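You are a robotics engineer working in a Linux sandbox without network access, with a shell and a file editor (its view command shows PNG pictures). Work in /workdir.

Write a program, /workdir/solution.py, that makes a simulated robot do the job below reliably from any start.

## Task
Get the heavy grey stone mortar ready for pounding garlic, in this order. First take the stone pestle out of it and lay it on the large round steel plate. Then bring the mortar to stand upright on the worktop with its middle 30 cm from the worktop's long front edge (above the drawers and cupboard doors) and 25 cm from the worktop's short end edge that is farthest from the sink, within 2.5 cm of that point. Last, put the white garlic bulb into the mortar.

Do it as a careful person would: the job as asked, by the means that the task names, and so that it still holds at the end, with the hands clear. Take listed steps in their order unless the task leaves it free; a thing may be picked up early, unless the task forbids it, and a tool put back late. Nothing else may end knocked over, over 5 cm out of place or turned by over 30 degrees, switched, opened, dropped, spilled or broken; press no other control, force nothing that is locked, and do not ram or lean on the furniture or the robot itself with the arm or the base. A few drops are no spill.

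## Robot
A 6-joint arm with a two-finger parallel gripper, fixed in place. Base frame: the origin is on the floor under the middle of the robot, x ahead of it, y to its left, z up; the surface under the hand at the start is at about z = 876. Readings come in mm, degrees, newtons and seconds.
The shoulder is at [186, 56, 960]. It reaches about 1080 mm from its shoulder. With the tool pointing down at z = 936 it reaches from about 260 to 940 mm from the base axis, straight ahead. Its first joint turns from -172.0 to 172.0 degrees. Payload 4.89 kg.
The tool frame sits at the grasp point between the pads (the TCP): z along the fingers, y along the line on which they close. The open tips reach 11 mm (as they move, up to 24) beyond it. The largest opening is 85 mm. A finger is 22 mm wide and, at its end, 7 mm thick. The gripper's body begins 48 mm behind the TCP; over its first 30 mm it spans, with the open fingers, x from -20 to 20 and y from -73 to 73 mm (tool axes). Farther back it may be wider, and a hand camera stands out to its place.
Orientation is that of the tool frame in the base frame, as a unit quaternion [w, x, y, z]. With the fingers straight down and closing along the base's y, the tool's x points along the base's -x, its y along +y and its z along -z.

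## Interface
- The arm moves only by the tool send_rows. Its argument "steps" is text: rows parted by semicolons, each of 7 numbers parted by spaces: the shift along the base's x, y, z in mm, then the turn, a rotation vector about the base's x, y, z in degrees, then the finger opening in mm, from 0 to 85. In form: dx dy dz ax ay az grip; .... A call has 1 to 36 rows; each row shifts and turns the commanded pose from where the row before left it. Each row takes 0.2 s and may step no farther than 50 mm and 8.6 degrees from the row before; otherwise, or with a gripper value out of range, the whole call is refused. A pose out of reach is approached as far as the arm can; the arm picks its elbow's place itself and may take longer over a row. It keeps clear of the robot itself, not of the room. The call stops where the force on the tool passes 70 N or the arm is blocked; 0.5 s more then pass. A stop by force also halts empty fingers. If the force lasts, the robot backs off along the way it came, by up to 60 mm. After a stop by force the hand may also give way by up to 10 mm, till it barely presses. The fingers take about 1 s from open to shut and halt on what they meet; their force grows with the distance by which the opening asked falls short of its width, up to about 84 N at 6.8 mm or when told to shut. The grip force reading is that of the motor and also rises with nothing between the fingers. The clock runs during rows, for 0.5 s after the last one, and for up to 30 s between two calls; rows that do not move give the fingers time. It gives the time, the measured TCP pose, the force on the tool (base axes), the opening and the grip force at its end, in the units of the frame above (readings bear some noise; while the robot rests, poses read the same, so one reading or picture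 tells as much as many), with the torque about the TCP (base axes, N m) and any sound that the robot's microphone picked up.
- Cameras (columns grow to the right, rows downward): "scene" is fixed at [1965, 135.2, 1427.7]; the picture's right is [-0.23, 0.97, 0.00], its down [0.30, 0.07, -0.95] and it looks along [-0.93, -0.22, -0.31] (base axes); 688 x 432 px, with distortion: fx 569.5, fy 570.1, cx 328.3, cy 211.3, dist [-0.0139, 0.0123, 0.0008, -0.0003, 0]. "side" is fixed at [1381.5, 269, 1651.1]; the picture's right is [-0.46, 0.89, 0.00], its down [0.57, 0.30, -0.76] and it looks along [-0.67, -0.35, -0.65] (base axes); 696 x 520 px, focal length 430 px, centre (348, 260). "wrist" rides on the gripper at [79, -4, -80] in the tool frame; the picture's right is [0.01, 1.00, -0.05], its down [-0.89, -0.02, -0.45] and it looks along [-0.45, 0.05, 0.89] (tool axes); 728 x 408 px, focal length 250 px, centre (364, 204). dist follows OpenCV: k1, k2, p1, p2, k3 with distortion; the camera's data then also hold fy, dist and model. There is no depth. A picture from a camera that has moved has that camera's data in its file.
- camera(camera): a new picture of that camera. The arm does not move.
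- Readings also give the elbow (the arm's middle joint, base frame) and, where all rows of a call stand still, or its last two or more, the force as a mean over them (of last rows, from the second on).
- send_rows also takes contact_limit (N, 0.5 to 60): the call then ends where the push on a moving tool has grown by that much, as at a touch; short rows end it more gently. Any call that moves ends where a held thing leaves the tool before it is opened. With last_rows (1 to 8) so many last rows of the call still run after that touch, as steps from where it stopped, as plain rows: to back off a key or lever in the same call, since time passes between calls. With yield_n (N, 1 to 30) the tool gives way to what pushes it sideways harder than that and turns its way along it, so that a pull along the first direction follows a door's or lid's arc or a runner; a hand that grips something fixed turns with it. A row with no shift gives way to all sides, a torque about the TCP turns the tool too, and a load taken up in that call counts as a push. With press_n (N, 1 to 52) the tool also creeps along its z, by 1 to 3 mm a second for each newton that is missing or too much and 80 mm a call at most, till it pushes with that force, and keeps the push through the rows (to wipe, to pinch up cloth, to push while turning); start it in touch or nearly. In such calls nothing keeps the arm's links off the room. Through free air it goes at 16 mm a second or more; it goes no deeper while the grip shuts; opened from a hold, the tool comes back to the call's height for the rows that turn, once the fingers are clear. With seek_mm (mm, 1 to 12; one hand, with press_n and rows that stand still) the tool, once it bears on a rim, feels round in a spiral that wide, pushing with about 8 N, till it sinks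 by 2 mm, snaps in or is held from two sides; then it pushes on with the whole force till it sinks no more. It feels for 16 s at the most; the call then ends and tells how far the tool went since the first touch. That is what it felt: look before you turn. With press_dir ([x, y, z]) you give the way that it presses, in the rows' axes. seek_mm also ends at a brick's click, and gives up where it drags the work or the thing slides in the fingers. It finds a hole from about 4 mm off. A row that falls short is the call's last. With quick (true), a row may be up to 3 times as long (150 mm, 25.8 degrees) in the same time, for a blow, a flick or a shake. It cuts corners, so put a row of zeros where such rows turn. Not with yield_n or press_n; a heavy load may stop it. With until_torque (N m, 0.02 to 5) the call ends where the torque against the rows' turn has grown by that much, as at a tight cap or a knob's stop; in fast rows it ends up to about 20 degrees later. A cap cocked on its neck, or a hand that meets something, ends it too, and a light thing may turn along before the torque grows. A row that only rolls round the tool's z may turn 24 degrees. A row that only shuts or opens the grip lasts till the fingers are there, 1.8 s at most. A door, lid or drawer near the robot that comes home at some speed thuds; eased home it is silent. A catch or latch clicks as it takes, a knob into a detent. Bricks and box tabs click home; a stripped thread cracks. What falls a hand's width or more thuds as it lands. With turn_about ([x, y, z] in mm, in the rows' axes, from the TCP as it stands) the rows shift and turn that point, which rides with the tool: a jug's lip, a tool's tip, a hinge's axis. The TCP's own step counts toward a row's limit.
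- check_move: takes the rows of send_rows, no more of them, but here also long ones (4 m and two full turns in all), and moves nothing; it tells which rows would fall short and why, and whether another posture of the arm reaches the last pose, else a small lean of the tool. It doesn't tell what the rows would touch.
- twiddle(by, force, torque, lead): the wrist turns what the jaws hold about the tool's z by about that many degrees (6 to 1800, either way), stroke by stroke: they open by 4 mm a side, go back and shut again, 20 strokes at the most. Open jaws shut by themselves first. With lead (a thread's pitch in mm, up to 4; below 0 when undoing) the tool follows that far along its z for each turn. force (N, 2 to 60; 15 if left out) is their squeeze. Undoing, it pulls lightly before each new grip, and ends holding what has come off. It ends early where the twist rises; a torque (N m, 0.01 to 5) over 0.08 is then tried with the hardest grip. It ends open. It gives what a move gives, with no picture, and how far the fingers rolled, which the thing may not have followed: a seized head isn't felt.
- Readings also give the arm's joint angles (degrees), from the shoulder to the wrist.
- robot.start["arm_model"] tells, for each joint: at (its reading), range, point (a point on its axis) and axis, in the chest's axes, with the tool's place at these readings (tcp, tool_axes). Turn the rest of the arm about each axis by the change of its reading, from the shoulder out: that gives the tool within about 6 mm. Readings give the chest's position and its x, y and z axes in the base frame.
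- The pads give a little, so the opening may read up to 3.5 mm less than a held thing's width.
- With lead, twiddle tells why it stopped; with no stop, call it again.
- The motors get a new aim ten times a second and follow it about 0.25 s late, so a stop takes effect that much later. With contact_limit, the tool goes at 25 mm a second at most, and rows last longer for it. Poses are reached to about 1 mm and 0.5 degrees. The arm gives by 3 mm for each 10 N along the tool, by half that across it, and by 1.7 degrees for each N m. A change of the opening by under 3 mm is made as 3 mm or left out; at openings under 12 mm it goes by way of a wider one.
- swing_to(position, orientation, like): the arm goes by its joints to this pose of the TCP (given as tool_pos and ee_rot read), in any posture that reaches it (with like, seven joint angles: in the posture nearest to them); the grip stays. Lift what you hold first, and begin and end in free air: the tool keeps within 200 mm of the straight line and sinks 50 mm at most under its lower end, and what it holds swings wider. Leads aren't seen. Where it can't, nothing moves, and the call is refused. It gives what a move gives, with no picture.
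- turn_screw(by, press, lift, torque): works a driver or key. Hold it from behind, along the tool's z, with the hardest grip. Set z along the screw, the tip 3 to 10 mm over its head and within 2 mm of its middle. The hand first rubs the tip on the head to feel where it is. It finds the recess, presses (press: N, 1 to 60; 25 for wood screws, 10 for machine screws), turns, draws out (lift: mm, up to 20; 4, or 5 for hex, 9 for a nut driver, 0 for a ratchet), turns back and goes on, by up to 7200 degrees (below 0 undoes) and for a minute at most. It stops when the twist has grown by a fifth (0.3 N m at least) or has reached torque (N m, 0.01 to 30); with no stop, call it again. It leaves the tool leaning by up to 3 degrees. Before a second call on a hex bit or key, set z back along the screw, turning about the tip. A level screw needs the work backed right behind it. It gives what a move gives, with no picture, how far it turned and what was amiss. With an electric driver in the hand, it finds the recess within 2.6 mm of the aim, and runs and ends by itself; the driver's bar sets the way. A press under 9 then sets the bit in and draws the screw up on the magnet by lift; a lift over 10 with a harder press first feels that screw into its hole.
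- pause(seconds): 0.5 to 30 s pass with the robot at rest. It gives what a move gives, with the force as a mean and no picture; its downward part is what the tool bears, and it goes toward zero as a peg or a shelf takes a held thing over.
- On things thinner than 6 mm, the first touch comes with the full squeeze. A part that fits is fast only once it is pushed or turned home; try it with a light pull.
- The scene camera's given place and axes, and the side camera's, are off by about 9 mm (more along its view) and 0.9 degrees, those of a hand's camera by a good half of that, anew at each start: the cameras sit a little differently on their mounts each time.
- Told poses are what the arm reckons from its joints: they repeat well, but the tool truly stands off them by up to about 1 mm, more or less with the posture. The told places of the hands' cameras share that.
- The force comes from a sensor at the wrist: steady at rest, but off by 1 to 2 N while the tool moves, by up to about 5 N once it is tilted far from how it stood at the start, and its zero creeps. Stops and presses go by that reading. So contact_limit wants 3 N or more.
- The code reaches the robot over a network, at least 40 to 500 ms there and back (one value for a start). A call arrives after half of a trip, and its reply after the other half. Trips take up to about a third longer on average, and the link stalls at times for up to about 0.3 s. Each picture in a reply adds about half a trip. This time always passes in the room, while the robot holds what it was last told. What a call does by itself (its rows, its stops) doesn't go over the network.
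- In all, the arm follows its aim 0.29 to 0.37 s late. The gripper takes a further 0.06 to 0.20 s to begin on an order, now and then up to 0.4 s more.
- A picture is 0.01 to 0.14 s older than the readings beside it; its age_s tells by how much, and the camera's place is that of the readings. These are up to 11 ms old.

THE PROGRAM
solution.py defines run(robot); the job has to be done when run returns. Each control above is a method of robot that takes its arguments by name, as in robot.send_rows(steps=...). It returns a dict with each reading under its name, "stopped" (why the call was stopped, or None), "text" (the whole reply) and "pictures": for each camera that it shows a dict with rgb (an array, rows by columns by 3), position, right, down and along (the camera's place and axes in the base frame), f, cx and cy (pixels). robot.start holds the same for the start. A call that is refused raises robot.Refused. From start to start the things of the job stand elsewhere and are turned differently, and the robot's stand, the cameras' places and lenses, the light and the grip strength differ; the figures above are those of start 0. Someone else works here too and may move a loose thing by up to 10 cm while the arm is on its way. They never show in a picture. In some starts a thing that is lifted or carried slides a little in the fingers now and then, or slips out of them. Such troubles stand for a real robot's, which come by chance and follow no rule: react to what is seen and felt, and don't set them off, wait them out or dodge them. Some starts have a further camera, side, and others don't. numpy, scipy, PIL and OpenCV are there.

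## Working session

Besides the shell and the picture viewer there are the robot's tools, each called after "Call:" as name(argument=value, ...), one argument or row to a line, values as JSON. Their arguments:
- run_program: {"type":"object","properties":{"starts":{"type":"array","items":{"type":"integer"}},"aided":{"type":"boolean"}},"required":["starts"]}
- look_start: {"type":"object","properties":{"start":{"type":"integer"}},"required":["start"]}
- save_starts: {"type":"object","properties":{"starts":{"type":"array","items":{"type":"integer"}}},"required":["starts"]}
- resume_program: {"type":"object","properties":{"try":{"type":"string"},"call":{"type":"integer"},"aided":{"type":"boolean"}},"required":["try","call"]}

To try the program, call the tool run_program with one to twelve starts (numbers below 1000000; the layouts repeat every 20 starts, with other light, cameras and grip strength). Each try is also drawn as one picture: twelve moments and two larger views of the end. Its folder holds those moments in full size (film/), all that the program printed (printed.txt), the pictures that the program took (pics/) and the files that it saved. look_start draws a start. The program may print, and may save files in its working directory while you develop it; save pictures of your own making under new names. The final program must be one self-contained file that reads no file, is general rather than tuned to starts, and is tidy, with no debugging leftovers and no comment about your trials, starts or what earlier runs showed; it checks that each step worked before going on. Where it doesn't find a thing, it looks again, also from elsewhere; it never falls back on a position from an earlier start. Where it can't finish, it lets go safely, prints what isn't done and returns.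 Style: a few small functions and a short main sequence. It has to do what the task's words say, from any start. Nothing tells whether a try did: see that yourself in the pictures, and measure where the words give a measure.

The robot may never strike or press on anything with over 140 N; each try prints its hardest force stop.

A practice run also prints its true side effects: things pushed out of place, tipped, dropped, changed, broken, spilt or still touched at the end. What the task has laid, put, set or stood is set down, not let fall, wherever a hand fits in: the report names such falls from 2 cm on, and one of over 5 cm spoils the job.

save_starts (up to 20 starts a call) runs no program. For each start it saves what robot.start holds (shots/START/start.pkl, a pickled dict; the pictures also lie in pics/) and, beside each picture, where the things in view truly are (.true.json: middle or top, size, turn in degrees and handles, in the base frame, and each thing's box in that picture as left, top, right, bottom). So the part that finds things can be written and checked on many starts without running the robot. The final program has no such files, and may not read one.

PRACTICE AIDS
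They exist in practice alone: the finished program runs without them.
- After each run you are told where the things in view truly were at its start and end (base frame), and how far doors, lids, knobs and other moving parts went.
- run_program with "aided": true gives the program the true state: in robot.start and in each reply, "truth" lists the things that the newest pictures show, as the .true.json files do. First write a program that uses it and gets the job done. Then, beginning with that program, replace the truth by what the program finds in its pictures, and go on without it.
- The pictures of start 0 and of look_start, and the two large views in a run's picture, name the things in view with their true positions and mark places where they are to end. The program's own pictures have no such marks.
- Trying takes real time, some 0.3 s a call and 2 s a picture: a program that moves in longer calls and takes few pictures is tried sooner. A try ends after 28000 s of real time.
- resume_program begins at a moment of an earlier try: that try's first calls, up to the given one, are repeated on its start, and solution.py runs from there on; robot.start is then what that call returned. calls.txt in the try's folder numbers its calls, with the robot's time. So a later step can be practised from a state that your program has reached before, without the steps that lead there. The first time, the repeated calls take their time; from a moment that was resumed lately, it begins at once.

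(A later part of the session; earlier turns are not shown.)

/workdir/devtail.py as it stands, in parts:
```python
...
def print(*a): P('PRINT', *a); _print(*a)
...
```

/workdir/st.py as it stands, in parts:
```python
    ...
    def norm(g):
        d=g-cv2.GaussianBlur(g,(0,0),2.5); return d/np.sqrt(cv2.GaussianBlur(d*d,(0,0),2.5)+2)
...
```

Call:
run_program(
  starts=[83504,83505,83506,83507,83508,83509,83510,83511,83524,83528,83539,83540],
)

```text
start 83504: the program ran to its end; ended at 255 s after 176 calls; force stops 0; side effects: none; picture: runs/039_start83504/film.png
truly, at the start (base frame, mm): pestle middle [457.0, -582.0, 966.0], turned -104.0 degrees; steel plate middle [877.0, 187.0, 884.0], turned -161.0 degrees; mortar middle [449.0, -616.0, 918.0], turned -129.0 degrees; worktop right of the hob top [638.0, -326.0, 873.0], turned -175.0 degrees; garlic bulb middle [337.0, -113.0, 898.0], turned -120.0 degrees; dial middle [487.0, -360.0, 920.0], turned to 0.0 degrees (shut 0.0, open 355.0); kitchen timer middle [487.0, -360.0, 890.0], turned 126.0 degrees
truly, at the end (base frame, mm): pestle middle [880.0, 187.0, 895.0], turned -67.0 degrees; steel plate middle [877.0, 187.0, 884.0], turned -161.0 degrees; mortar middle [532.0, -25.0, 918.0], turned -89.0 degrees; worktop right of the hob top [638.0, -326.0, 873.0], turned -175.0 degrees; garlic bulb middle [533.0, -26.0, 922.0], turned -117.0 degrees; teaspoon middle [713.0, -55.0, 880.0], turned -151.0 degrees; steel cup of turmeric middle [826.0, -117.0, 891.0], turned -154.0 degrees
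truly, parts that move: dial turns from 0 (shut) to 355 (open) degrees: 0 at the start, 0 to 0 on the way, 0 at the end; top drawer slides from 0 (shut) to 475 (open) mm: 0 at the start, 0 to 0 on the way, 0 at the end; second drawer slides from 0 (shut) to 475 (open) mm: 0 at the start, 0 to 0 on the way, 0 at the end; front right burner knob turns from 0 (shut) to 180 (open) degrees: 0 at the start, 0 to 0 on the way, 0 at the end; yellow gas lever turns from 0 (shut) to 90 (open) degrees: 0 at the start, 0 to 0 on the way, 0 at the end
Done.

start 83505: the program ran to its end; ended at 300 s after 177 calls; force stops 0; side effects: none; picture: runs/039_start83505/film.png
truly, at the start (base frame, mm): pestle middle [386.0, -710.0, 960.0], turned -157.0 degrees; steel plate middle [881.0, -52.0, 878.0], turned -33.0 degrees; mortar middle [363.0, -735.0, 912.0], turned -152.0 degrees; worktop right of the hob top [595.0, -494.0, 867.0], turned 175.0 degrees; garlic bulb middle [438.0, -374.0, 892.0], turned 58.0 degrees
truly, at the end (base frame, mm): pestle middle [881.0, -55.0, 890.0], turned -76.0 degrees; steel plate middle [881.0, -52.0, 878.0], turned -33.0 degrees; mortar middle [542.0, -179.0, 912.0], turned -122.0 degrees; worktop right of the hob top [595.0, -494.0, 867.0], turned 175.0 degrees; garlic bulb middle [542.0, -177.0, 916.0], turned 96.0 degrees; steel cup of turmeric middle [847.0, -306.0, 885.0], turned 172.0 degrees
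truly, parts that move: dial turns from 0 (shut) to 355 (open) degrees: 0 at the start, 0 to 0 on the way, 0 at the end; top drawer slides from 0 (shut) to 475 (open) mm: 0 at the start, 0 to 0 on the way, 0 at the end; second drawer slides from 0 (shut) to 475 (open) mm: 0 at the start, 0 to 0 on the way, 0 at the end; front right burner knob turns from 0 (shut) to 180 (open) degrees: 0 at the start, 0 to 0 on the way, 0 at the end; oven temperature dial turns from 0 (shut) to 260 (open) degrees: 0 at the start, 0 to 0 on the way, 0 at the end; third drawer slides from 0 (shut) to 475 (open) mm: 0 at the start, 0 to 0 on the way, 0 at the end
Done.

start 83506: the program ran to its end; ended at 336 s after 188 calls; force stops 0; side effects: none; picture: runs/039_start83506/film.png
truly, at the start (base frame, mm): pestle middle [456.0, -603.0, 972.0], turned -145.0 degrees; steel plate middle [769.0, 155.0, 892.0], turned -154.0 degrees; mortar middle [430.0, -621.0, 925.0], turned -157.0 degrees; worktop right of the hob top [625.0, -352.0, 880.0], turned -179.0 degrees; garlic bulb middle [335.0, -174.0, 906.0], turned 150.0 degrees; dial middle [466.0, -411.0, 928.0], turned to 0.0 degrees (shut 0.0, open 355.0); kitchen timer middle [466.0, -411.0, 898.0], turned -154.0 degrees; lid middle [721.0, -569.0, 1148.0], turned -172.0 degrees; steel tumbler middle [645.0, -393.0, 929.0], turned -139.0 degrees; sunflower oil bottle middle [721.0, -569.0, 1017.0], turned -172.0 degrees
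truly, at the end (base frame, mm): pestle middle [772.0, 158.0, 902.0], turned -90.0 degrees; steel plate middle [769.0, 155.0, 892.0], turned -154.0 degrees; mortar middle [537.0, -45.0, 925.0], turned -137.0 degrees; worktop right of the hob top [625.0, -352.0, 880.0], turned -179.0 degrees; garlic bulb middle [537.0, -50.0, 930.0], turned 159.0 degrees; steel cup of turmeric middle [786.0, -131.0, 899.0], turned -125.0 degrees
truly, parts that move: dial turns from 0 (shut) to 355 (open) degrees: 0 at the start, 0 to 0 on the way, 0 at the end; top drawer slides from 0 (shut) to 475 (open) mm: 0 at the start, 0 to 0 on the way, 0 at the end; second drawer slides from 0 (shut) to 475 (open) mm: 0 at the start, 0 to 0 on the way, 0 at the end; yellow gas lever turns from 0 (shut) to 90 (open) degrees: 0 at the start, 0 to 0 on the way, 0 at the end
Done.

start 83507: the program ran to its end; ended at 295 s after 175 calls; force stops 0; side effects: none; picture: runs/039_start83507/film.png
truly, at the start (base frame, mm): pestle middle [330.0, -706.0, 958.0], turned -137.0 degrees; steel plate middle [756.0, -39.0, 876.0], turned -14.0 degrees; mortar middle [298.0, -714.0, 910.0], turned -175.0 degrees; worktop right of the hob top [541.0, -455.0, 865.0], turned 174.0 degrees; garlic bulb middle [416.0, -291.0, 891.0], turned 14.0 degrees
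truly, at the end (base frame, mm): pestle middle [758.0, -42.0, 887.0], turned -118.0 degrees; steel plate middle [756.0, -39.0, 876.0], turned -14.0 degrees; mortar middle [491.0, -139.0, 910.0], turned -164.0 degrees; worktop right of the hob top [541.0, -455.0, 865.0], turned 174.0 degrees; garlic bulb middle [492.0, -137.0, 915.0], turned 17.0 degrees; steel cup of turmeric middle [731.0, -250.0, 883.0], turned 173.0 degrees; teaspoon middle [599.0, -252.0, 872.0], turned -92.0 degrees
truly, parts that move: dial turns from 0 (shut) to 355 (open) degrees: 0 at the start, 0 to 0 on the way, 0 at the end; top drawer slides from 0 (shut) to 475 (open) mm: 0 at the start, 0 to 0 on the way, 0 at the end; second drawer slides from 0 (shut) to 475 (open) mm: 0 at the start, 0 to 0 on the way, 0 at the end; yellow gas lever turns from 0 (shut) to 90 (open) degrees: 0 at the start, 0 to 0 on the way, 0 at the end
Done.

start 83508: the program ran to its end; ended at 343 s after 194 calls; force stops 0; side effects: none; picture: runs/039_start83508/film.png
truly, at the start (base frame, mm): pestle middle [448.0, -582.0, 959.0], turned -124.0 degrees; steel plate middle [820.0, 98.0, 877.0], turned -168.0 degrees; mortar middle [429.0, -610.0, 911.0], turned -150.0 degrees; worktop right of the hob top [683.0, -358.0, 866.0], turned -177.0 degrees; garlic bulb middle [395.0, -421.0, 891.0], turned 138.0 degrees; dial middle [482.0, -405.0, 913.0], turned to 0.0 degrees (shut 0.0, open 355.0); kitchen timer middle [482.0, -405.0, 883.0], turned 147.0 degrees
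truly, at the end (base frame, mm): pestle middle [822.0, 100.0, 888.0], turned -89.0 degrees; steel plate middle [820.0, 98.0, 877.0], turned -168.0 degrees; mortar middle [586.0, -53.0, 911.0], turned -120.0 degrees; worktop right of the hob top [683.0, -358.0, 866.0], turned -177.0 degrees; garlic bulb middle [581.0, -56.0, 915.0], turned 176.0 degrees; steel cup of turmeric middle [862.0, -88.0, 884.0], turned -141.0 degrees; teaspoon middle [725.0, -138.0, 873.0], turned -142.0 degrees
truly, parts that move: dial turns from 0 (shut) to 355 (open) degrees: 0 at the start, 0 to 0 on the way, 0 at the end; yellow gas lever turns from 0 (shut) to 90 (open) degrees: 0 at the start, 0 to 0 on the way, 0 at the end
Done.

start 83509: the program ran to its end; ended at 295 s after 175 calls; force stops 0; side effects: none; picture: runs/039_start83509/film.png
truly, at the start (base frame, mm): pestle middle [375.0, -620.0, 964.0], turned -130.0 degrees; steel plate middle [950.0, 88.0, 882.0], turned -5.0 degrees; mortar middle [353.0, -646.0, 915.0], turned -156.0 degrees; worktop right of the hob top [622.0, -423.0, 870.0], turned 178.0 degrees; garlic bulb middle [335.0, -152.0, 896.0], turned -84.0 degrees
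truly, at the end (base frame, mm): pestle middle [949.0, 86.0, 893.0], turned -54.0 degrees; steel plate middle [950.0, 88.0, 882.0], turned -5.0 degrees; mortar middle [553.0, -113.0, 915.0], turned -116.0 degrees; garlic bulb middle [555.0, -116.0, 920.0], turned -84.0 degrees; steel cup of turmeric middle [809.0, -188.0, 888.0], turned 156.0 degrees
truly, parts that move: dial turns from 0 (shut) to 355 (open) degrees: 0 at the start, 0 to 0 on the way, 0 at the end; yellow gas lever turns from 0 (shut) to 90 (open) degrees: 0 at the start, 0 to 0 on the way, 0 at the end
Done.

start 83510: the program ran to its end; ended at 271 s after 187 calls; force stops 0; side effects: none; picture: runs/039_start83510/film.png
truly, at the start (base frame, mm): pestle middle [486.0, -563.0, 960.0], turned -138.0 degrees; steel plate middle [768.0, 220.0, 879.0], turned 64.0 degrees; mortar middle [469.0, -592.0, 912.0], turned -157.0 degrees; worktop right of the hob top [640.0, -302.0, 867.0], turned -174.0 degrees; garlic bulb middle [479.0, -211.0, 893.0], turned -134.0 degrees
truly, at the end (base frame, mm): pestle middle [769.0, 217.0, 890.0], turned -97.0 degrees; steel plate middle [768.0, 221.0, 879.0], turned 64.0 degrees; mortar middle [527.0, -2.0, 912.0], turned -137.0 degrees; worktop right of the hob top [640.0, -302.0, 867.0], turned -174.0 degrees; garlic bulb middle [528.0, -5.0, 917.0], turned -116.0 degrees; steel cup of turmeric middle [792.0, -77.0, 885.0], turned 148.0 degrees; teaspoon middle [710.0, -51.0, 874.0], turned -101.0 degrees
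truly, parts that move: dial turns from 0 (shut) to 355 (open) degrees: 0 at the start, 0 to 0 on the way, 0 at the end; top drawer slides from 0 (shut) to 475 (open) mm: 0 at the start, 0 to 0 on the way, 0 at the end; second drawer slides from 0 (shut) to 475 (open) mm: 0 at the start, 0 to 0 on the way, 0 at the end; yellow gas lever turns from 0 (shut) to 90 (open) degrees: 0 at the start, 0 to 0 on the way, 0 at the end
Done.

start 83511: the program ran to its end; ended at 316 s after 203 calls; force stops 0; side effects: none; picture: runs/039_start83511/film.png
truly, at the start (base frame, mm): pestle middle [483.0, -630.0, 966.0], turned -127.0 degrees; steel plate middle [944.0, 146.0, 884.0], turned -144.0 degrees; mortar middle [462.0, -658.0, 917.0], turned -153.0 degrees; worktop right of the hob top [642.0, -353.0, 872.0], turned -176.0 degrees; garlic bulb middle [574.0, -310.0, 898.0], turned 171.0 degrees; steel tumbler middle [694.0, -331.0, 921.0], turned -172.0 degrees; teaspoon middle [715.0, -191.0, 880.0], turned -40.0 degrees; dial middle [582.0, -414.0, 920.0], turned to 0.0 degrees (shut 0.0, open 355.0); kitchen timer middle [582.0, -414.0, 890.0], turned -167.0 degrees; steel cup of turmeric middle [825.0, -46.0, 891.0], turned -161.0 degrees; steel cup of salt middle [851.0, -214.0, 891.0], turned -154.0 degrees
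truly, at the end (base frame, mm): pestle middle [942.0, 148.0, 894.0], turned -58.0 degrees; steel plate middle [944.0, 146.0, 884.0], turned -144.0 degrees; mortar middle [540.0, -51.0, 917.0], turned -142.0 degrees; worktop right of the hob top [642.0, -353.0, 872.0], turned -176.0 degrees; garlic bulb middle [544.0, -54.0, 922.0], turned -174.0 degrees; steel cup of turmeric middle [825.0, -46.0, 891.0], turned -161.0 degrees
truly, parts that move: dial turns from 0 (shut) to 355 (open) degrees: 0 at the start, 0 to 0 on the way, 0 at the end; front right burner knob turns from 0 (shut) to 180 (open) degrees: 0 at the start, 0 to 0 on the way, 0 at the end; back right burner knob turns from 0 (shut) to 180 (open) degrees: 0 at the start, 0 to 0 on the way, 0 at the end
Setback: the mortar is not where it was
Done.

start 83524: the program ran to its end; ended at 350 s after 198 calls; force stops 0; side effects: none; picture: runs/039_start83524/film.png
truly, at the start (base frame, mm): pestle middle [457.0, -582.0, 966.0], turned -104.0 degrees; steel plate middle [877.0, 187.0, 884.0], turned -161.0 degrees; mortar middle [449.0, -616.0, 918.0], turned -129.0 degrees; worktop right of the hob top [638.0, -326.0, 873.0], turned -175.0 degrees; garlic bulb middle [337.0, -113.0, 898.0], turned -120.0 degrees; dial middle [487.0, -360.0, 920.0], turned to 0.0 degrees (shut 0.0, open 355.0)
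truly, at the end (base frame, mm): pestle middle [878.0, 190.0, 895.0], turned -67.0 degrees; steel plate middle [877.0, 187.0, 884.0], turned -161.0 degrees; mortar middle [531.0, -24.0, 918.0], turned -110.0 degrees; worktop right of the hob top [638.0, -326.0, 873.0], turned -175.0 degrees; garlic bulb middle [531.0, -20.0, 922.0], turned -71.0 degrees; teaspoon middle [713.0, -55.0, 880.0], turned -151.0 degrees; steel cup of turmeric middle [826.0, -117.0, 891.0], turned -154.0 degrees
truly, parts that move: dial turns from 0 (shut) to 355 (open) degrees: 0 at the start, 0 to 0 on the way, 0 at the end; top drawer slides from 0 (shut) to 475 (open) mm: 0 at the start, 0 to 0 on the way, 0 at the end; second drawer slides from 0 (shut) to 475 (open) mm: 0 at the start, 0 to 0 on the way, 0 at the end; front right burner knob turns from 0 (shut) to 180 (open) degrees: 0 at the start, 0 to 0 on the way, 0 at the end; yellow gas lever turns from 0 (shut) to 90 (open) degrees: 0 at the start, 0 to 0 on the way, 0 at the end
Setback: the mortar is not where it was
Done.

start 83528: the program ran to its end; ended at 386 s after 248 calls; force stops 0; side effects: none; picture: runs/039_start83528/film.png
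truly, at the start (base frame, mm): pestle middle [448.0, -582.0, 959.0], turned -124.0 degrees; steel plate middle [820.0, 98.0, 877.0], turned -168.0 degrees; mortar middle [429.0, -610.0, 911.0], turned -150.0 degrees; worktop right of the hob top [683.0, -358.0, 866.0], turned -177.0 degrees; garlic bulb middle [395.0, -421.0, 891.0], turned 138.0 degrees
truly, at the end (base frame, mm): pestle middle [821.0, 95.0, 888.0], turned -100.0 degrees; steel plate middle [820.0, 98.0, 877.0], turned -168.0 degrees; mortar middle [589.0, -54.0, 911.0], turned -111.0 degrees; worktop right of the hob top [683.0, -358.0, 866.0], turned -177.0 degrees; garlic bulb middle [584.0, -51.0, 915.0], turned 134.0 degrees; steel cup of turmeric middle [862.0, -88.0, 884.0], turned -141.0 degrees; teaspoon middle [725.0, -138.0, 873.0], turned -142.0 degrees
truly, parts that move: dial turns from 0 (shut) to 355 (open) degrees: 0 at the start, 0 to 0 on the way, 0 at the end; yellow gas lever turns from 0 (shut) to 90 (open) degrees: 0 at the start, 0 to 0 on the way, 0 at the end
Setback: the mortar is not where it was
Setback: the mortar is not in the fingers
Done.

start 83539: the program ran to its end; ended at 287 s after 194 calls; force stops 0; side effects: none; picture: runs/039_start83539/film.png
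truly, at the start (base frame, mm): pestle middle [471.0, -564.0, 967.0], turned -130.0 degrees; steel plate middle [821.0, 187.0, 885.0], turned 21.0 degrees; mortar middle [449.0, -591.0, 918.0], turned -156.0 degrees; worktop right of the hob top [663.0, -330.0, 873.0], turned -173.0 degrees; garlic bulb middle [423.0, -376.0, 899.0], turned 39.0 degrees
truly, at the end (base frame, mm): pestle middle [821.0, 186.0, 896.0], turned -85.0 degrees; steel plate middle [821.0, 187.0, 885.0], turned 21.0 degrees; mortar middle [547.0, -33.0, 918.0], turned -146.0 degrees; worktop right of the hob top [663.0, -330.0, 873.0], turned -173.0 degrees; garlic bulb middle [549.0, -30.0, 923.0], turned 55.0 degrees; steel cup of turmeric middle [827.0, -41.0, 892.0], turned -145.0 degrees
truly, parts that move: dial turns from 0 (shut) to 355 (open) degrees: 0 at the start, 0 to 0 on the way, 0 at the end; yellow gas lever turns from 0 (shut) to 90 (open) degrees: 0 at the start, 0 to 0 on the way, 0 at the end
Done.

start 83540: the program ran to its end; ended at 320 s after 174 calls; force stops 0; side effects: none; picture: runs/039_start83540/film.png
truly, at the start (base frame, mm): pestle middle [338.0, -669.0, 970.0], turned -108.0 degrees; steel plate middle [915.0, 5.0, 888.0], turned 56.0 degrees; mortar middle [329.0, -702.0, 921.0], turned -142.0 degrees; worktop right of the hob top [558.0, -435.0, 876.0], turned 177.0 degrees; garlic bulb middle [295.0, -230.0, 902.0], turned -130.0 degrees; dial middle [404.0, -460.0, 924.0], turned to 0.0 degrees (shut 0.0, open 355.0); kitchen timer middle [404.0, -460.0, 894.0], turned -167.0 degrees; lid middle [615.0, -646.0, 1144.0], turned 134.0 degrees
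truly, at the end (base frame, mm): pestle middle [918.0, 1.0, 899.0], turned -75.0 degrees; steel plate middle [915.0, 5.0, 888.0], turned 56.0 degrees; mortar middle [495.0, -122.0, 921.0], turned -114.0 degrees; worktop right of the hob top [558.0, -435.0, 876.0], turned 177.0 degrees; garlic bulb middle [498.0, -115.0, 926.0], turned -119.0 degrees; steel cup of turmeric middle [818.0, -196.0, 895.0], turned 155.0 degrees
truly, parts that move: dial turns from 0 (shut) to 355 (open) degrees: 0 at the start, 0 to 0 on the way, 0 at the end; front right burner knob turns from 0 (shut) to 180 (open) degrees: 0 at the start, 0 to 0 on the way, 0 at the end; back right burner knob turns from 0 (shut) to 180 (open) degrees: 0 at the start, 0 to 0 on the way, 0 at the end; yellow gas lever turns from 0 (shut) to 90 (open) degrees: 0 at the start, 0 to 0 on the way, 0 at the end
Setback: stopped in row 24: the held thing left the tool; the commanded pose is now the measured one
The garlic slipped into the mortar instead of being set down.
Done.
```

View /workdir/runs/038_start62413/film.png

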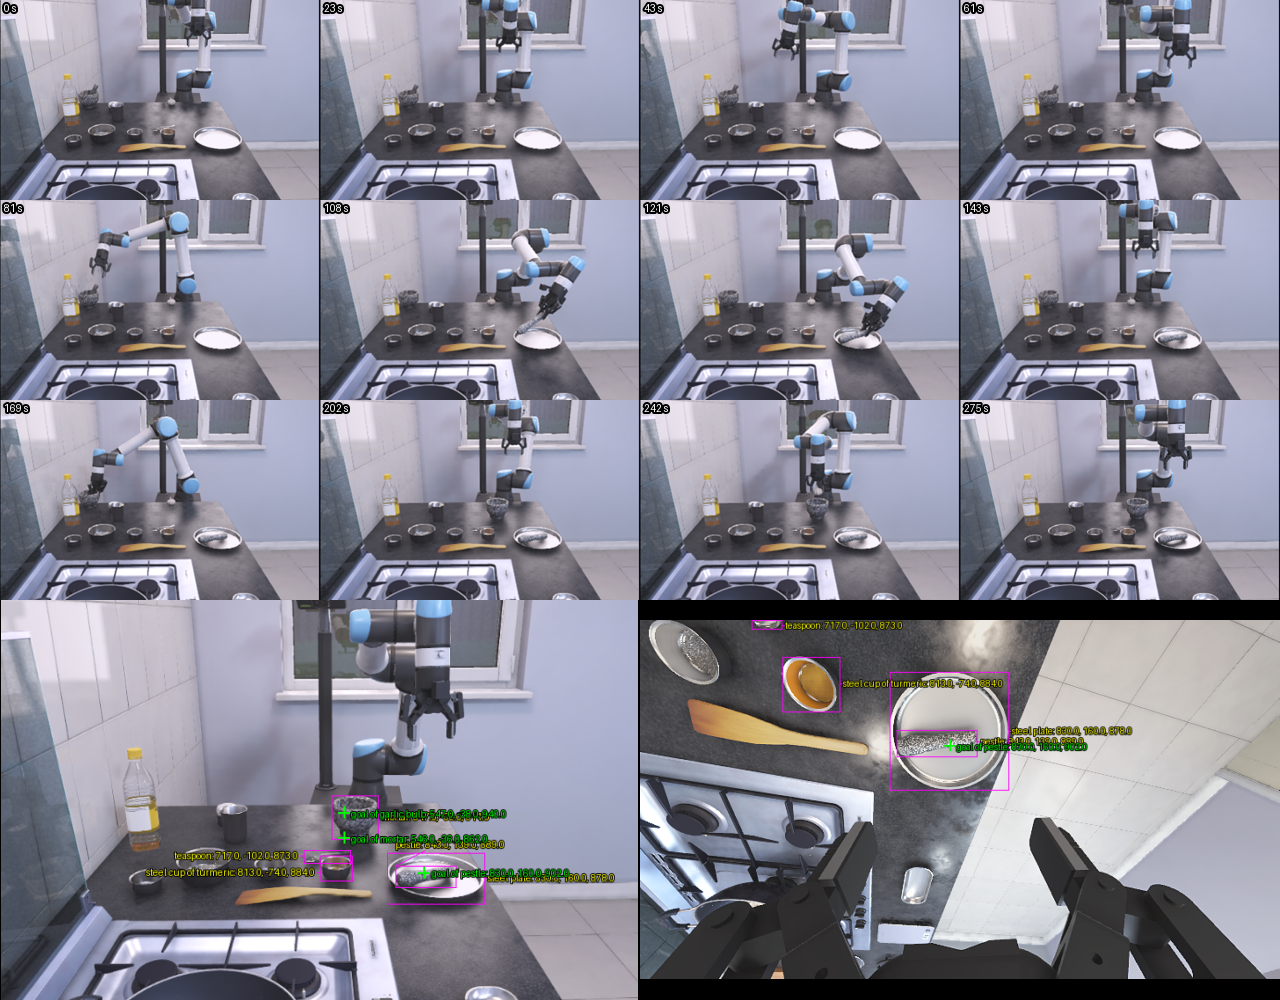

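```bash
cd /workdir; python - <<'E'
import numpy as np
# start: worktop x,y,z,yaw | mortar | pestle | plate | garlic
R={62412:(642,-371,872,-179,558,-67,917,882,127,894,877,121,562,-73,922),62413:(655,-337,866,-175,547,-38,911,843,139,889,830,160,549,-35,916),
62414:(585,-456,872,176,526,-143,917,980,28,894,976,29,527,-143,921),62415:(654,-327,870,-176,553,-24,915,768,133,892,768,137,549,-18,919),
62416:(636,-361,869,-174,522,-61,914,787,172,891,782,171,523,-60,919),62417:(608,-373,877,-179,525,-66,922,815,118,899,813,119,524,-64,927),
62418:(667,-439,867,179,591,-130,912,852,14,889,848,15,591,-128,916),62419:(663,-330,873,-173,546,-34,918,825,177,894,821,187,548,-33,923),
62420:(558,-435,876,177,499,-119,921,919,3,899,915,5,500,-118,926),62421:(657,-306,868,-174,542,-7,913,805,184,890,803,183,545,-7,917),
62422:(622,-461,873,176,565,-146,918,876,15,895,872,12,562,-149,923),62423:(879,-195,868,-138,613,-17,913,894,423,891,893,422,616,-19,918),
83504:(638,-326,873,-175,532,-25,918,880,187,895,877,187,533,-26,922),83505:(595,-494,867,175,542,-179,912,881,-55,890,881,-52,542,-177,916),
83506:(625,-352,880,-179,537,-45,925,772,158,902,769,155,537,-50,930),83507:(541,-455,865,174,491,-139,910,758,-42,887,756,-39,492,-137,915),
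83508:(683,-358,866,-177,586,-53,911,822,100,888,820,98,581,-56,915),83509:(622,-423,870,178,553,-113,915,949,86,893,950,88,555,-116,920),
83510:(640,-302,867,-174,527,-2,912,769,217,890,768,221,528,-5,917),83511:(642,-353,872,-176,540,-51,917,942,148,894,944,146,544,-54,922),
83524:(638,-326,873,-175,531,-24,918,878,190,895,877,187,531,-20,922),83528:(683,-358,866,-177,589,-54,911,821,95,888,820,98,584,-51,915),
83539:(663,-330,873,-173,547,-33,918,821,186,896,821,187,549,-30,923),83540:(558,-435,876,177,495,-122,921,918,1,899,915,5,498,-115,926)}
for s,r in R.items():
    r=np.array(r,float); a=np.radians(r[3]-180); U=np.array([np.cos(a),np.sin(a)]); V=np.array([-U[1],U[0]]); g=r[:2]-80*U+310*V
    print(s,'mortar off %.1f h %d | pestle off %.0f h %d | garlic off %.0f h %d'%(np.linalg.norm(r[4:6]-g),r[6]-r[2],np.linalg.norm(r[7:9]-r[10:12]),r[9]-r[2],np.linalg.norm(r[12:14]-r[4:6]),r[14]-r[2]))
E
md5sum solution.py keep/final_v6.py runs/039_start83540/solution.py; awk '$1>120 && $1<175 {printf "%s:%s:%s ", $1,$2,substr($4,1,2)}' runs/039_start83528/calls.txt; echo; grep -B2 -A1 "set_down.*gap 5" runs/033_start2100/out.txt | cut -c1-170
```

```text
62412 mortar off 4.8 h 45 | pestle off 8 h 22 | garlic off 7 h 50
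62413 mortar off 3.1 h 45 | pestle off 25 h 23 | garlic off 4 h 50
62414 mortar off 2.0 h 45 | pestle off 4 h 22 | garlic off 1 h 49
62415 mortar off 0.8 h 45 | pestle off 4 h 22 | garlic off 7 h 49
62416 mortar off 2.0 h 45 | pestle off 5 h 22 | garlic off 1 h 50
62417 mortar off 2.9 h 45 | pestle off 2 h 22 | garlic off 2 h 50
62418 mortar off 2.7 h 45 | pestle off 4 h 22 | garlic off 2 h 49
62419 mortar off 1.9 h 45 | pestle off 11 h 21 | garlic off 2 h 50
62420 mortar off 5.2 h 45 | pestle off 4 h 23 | garlic off 1 h 50
62421 mortar off 3.2 h 45 | pestle off 2 h 22 | garlic off 3 h 49
62422 mortar off 1.2 h 45 | pestle off 5 h 22 | garlic off 4 h 50
62423 mortar off 1.5 h 45 | pestle off 1 h 23 | garlic off 4 h 50
83504 mortar off 1.1 h 45 | pestle off 3 h 22 | garlic off 1 h 49
83505 mortar off 0.9 h 45 | pestle off 3 h 23 | garlic off 2 h 49
83506 mortar off 3.0 h 45 | pestle off 4 h 22 | garlic off 5 h 50
83507 mortar off 2.9 h 45 | pestle off 4 h 22 | garlic off 2 h 50
83508 mortar off 1.0 h 45 | pestle off 3 h 22 | garlic off 6 h 49
83509 mortar off 2.6 h 45 | pestle off 2 h 23 | garlic off 4 h 50
83510 mortar off 1.0 h 45 | pestle off 4 h 23 | garlic off 3 h 50
83511 mortar off 1.8 h 45 | pestle off 3 h 22 | garlic off 5 h 50
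83524 mortar off 0.3 h 45 | pestle off 3 h 22 | garlic off 4 h 49
83528 mortar off 2.5 h 45 | pestle off 3 h 22 | garlic off 6 h 49
83539 mortar off 1.5 h 45 | pestle off 1 h 23 | garlic off 4 h 50
83540 mortar off 1.0 h 45 | pestle off 5 h 23 | garlic off 8 h 50
679acb1c8a7eccb384a599b1fae0ca87  solution.py
679acb1c8a7eccb384a599b1fae0ca87  keep/final_v6.py
679acb1c8a7eccb384a599b1fae0ca87  runs/039_start83540/solution.py
121:191.2:se 122:191.4:ca 123:192.9:se 124:193.1:ca 125:197.7:se 126:197.9:ca 127:199.7:se 128:199.9:ca 129:201.4:se 130:201.6:ca 131:204.6:se 132:204.8:ca 133:206.5:se 134:206.7:ca 135:208.2:se 136:208.4:ca 137:210.0:ch 138:211.0:se 139:214.0:se 140:214.2:ca 141:215.7:se 142:215.9:ca 143:217.4:se 144:217.6:ca 145:221.8:se 146:224.4:se 147:225.8:se 148:228.2:se 149:230.2:se 150:232.6:se 151:236.2:se 152:236.5:ca 153:238.2:se 154:238.3:ca 155:239.9:se 156:240.1:ca 157:244.7:se 158:244.9:ca 159:246.6:se 160:246.8:ca 161:248.3:se 162:248.5:ca 163:250.2:ch 164:251.8:se 165:254.7:se 166:254.8:ca 167:256.3:se 168:256.5:ca 169:258.0:se 170:258.2:ca 171:262.7:se 172:265.1:se 173:266.6:se 174:266.8:ch 
FIND mortar scan 14 (array([ 247. , -301.4,    0. ]), array([  0.,   0., 100.])) score 832.0
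   aim_at t 233.7 n 1 [ 246.2 -302.1  165. ] lean 0 J6 24.7 str 460 F [-0.6, -0.3, -0.7] gap 56.0 46.5  
   set_down t 240.3 n 39 [ 246.2 -302.1   68.5] lean 0 J6 24.8 str 399 F [0.6, -0.5, 1.5] gap 56.0 46.6 stopped in row 30: the force on the tool changed by as much  
   set_down t 241.5 n 12 [ 246.  -302.3   68.6] lean 0 J6 24.8 str 399 F [0.0, -0.3, 1.4] gap 56.0 46.8 stopped in row 3: the force on the tool changed by as much a 
   set_grip t 243.3 n 3 [ 246.  -302.2   68.7] lean 0 J6 24.8 str 399 F [0.1, -0.4, 0.1] gap 64.3 0.0  
```

View /workdir/runs/039_start83528/film.png

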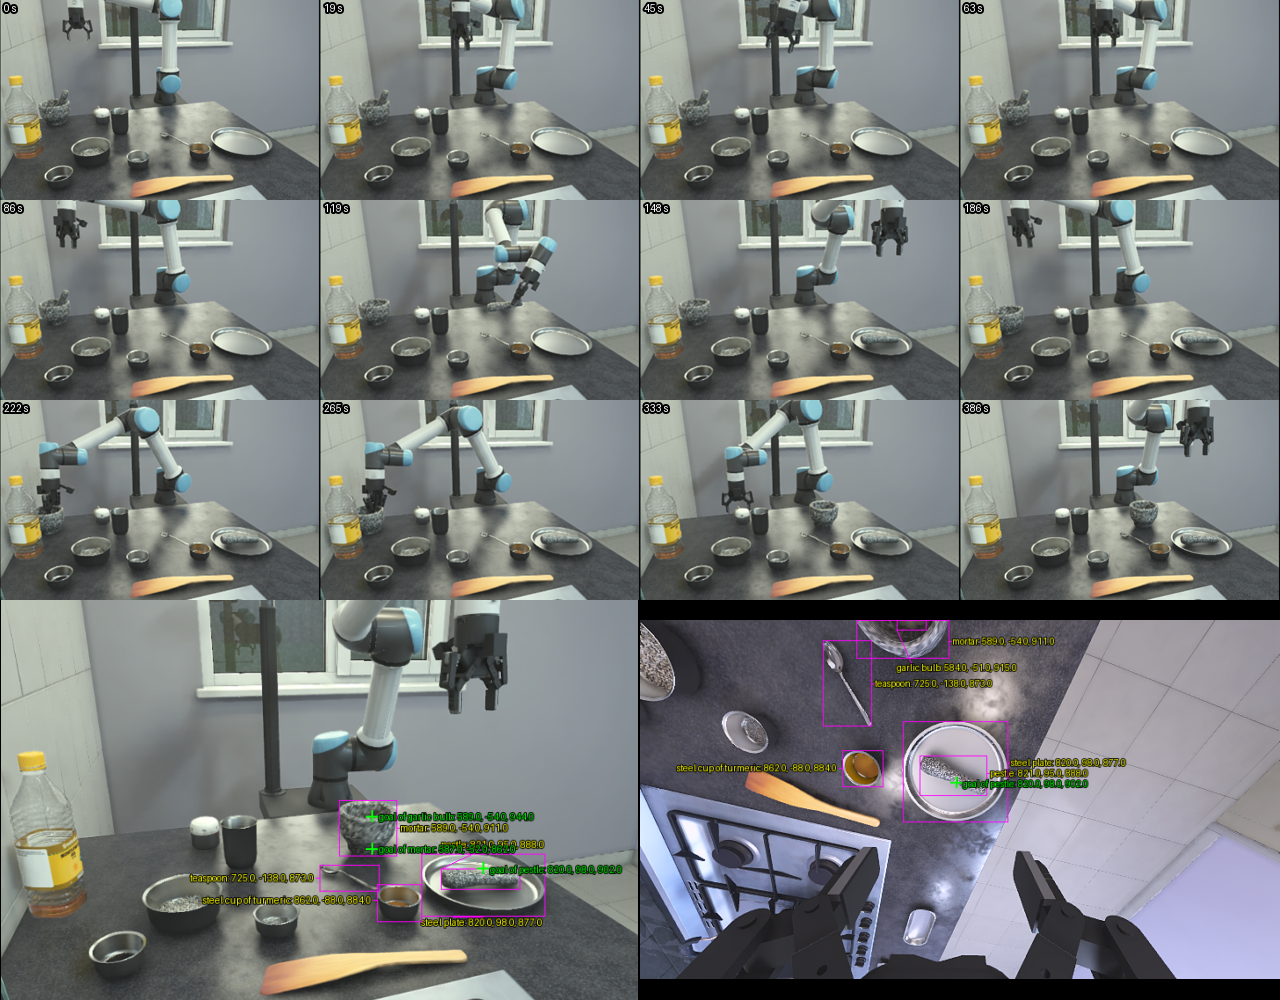

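View /workdir/runs/039_start83540/film.png

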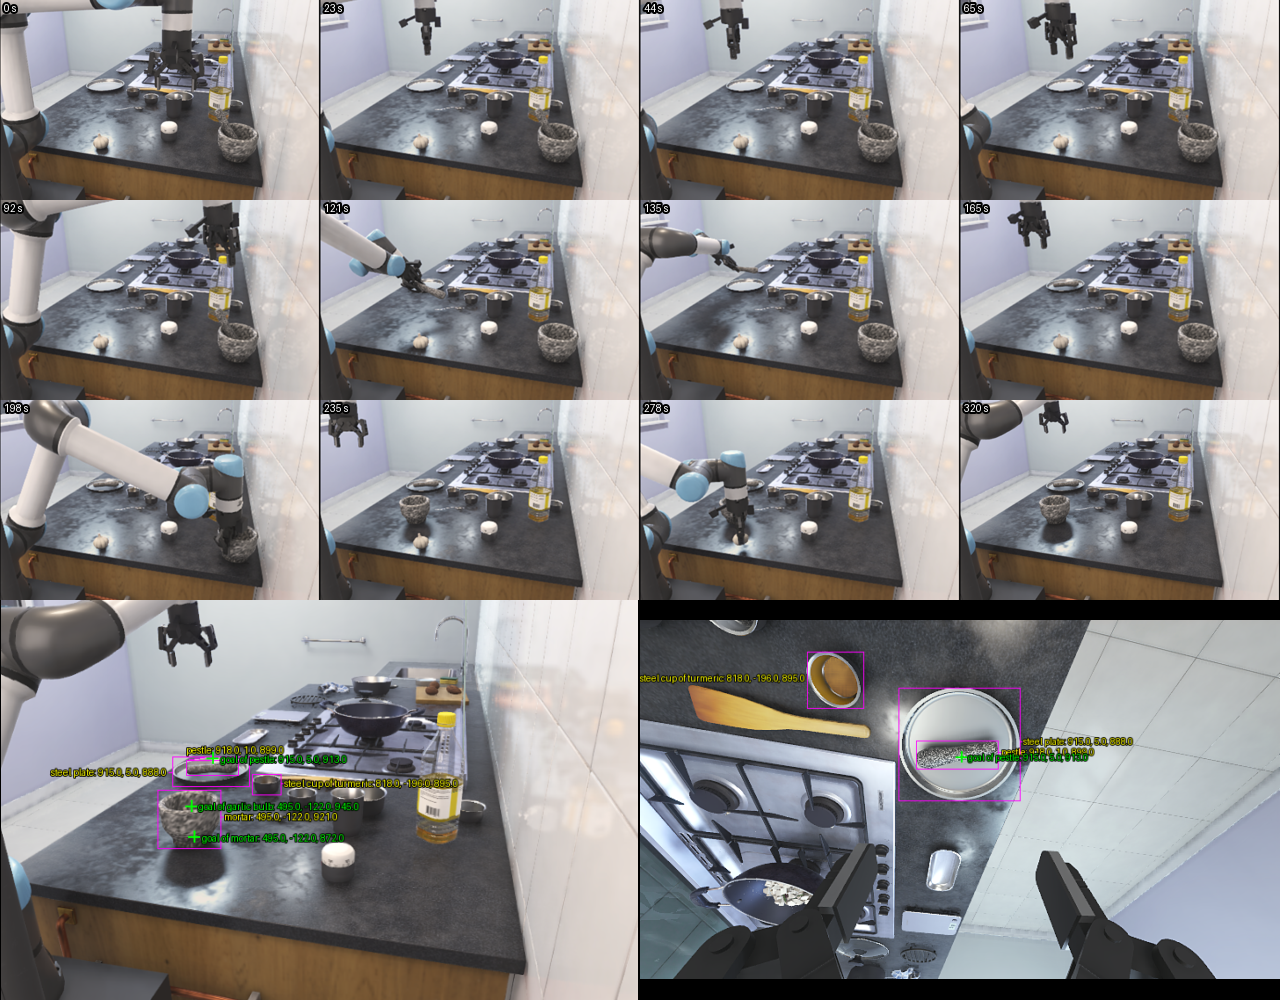

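```bash
cd /workdir && md5sum solution.py keep/final_v6.py && wc -l solution.py && python3 -c "import ast;ast.parse(open('solution.py').read());print('parses')" && grep -nE "open\(|truth|imwrite|\.save\(|pickle|np\.load" solution.py; echo "grep rc $?"
```

```text
679acb1c8a7eccb384a599b1fae0ca87  solution.py
679acb1c8a7eccb384a599b1fae0ca87  keep/final_v6.py
973 solution.py
parses
grep rc 1
```

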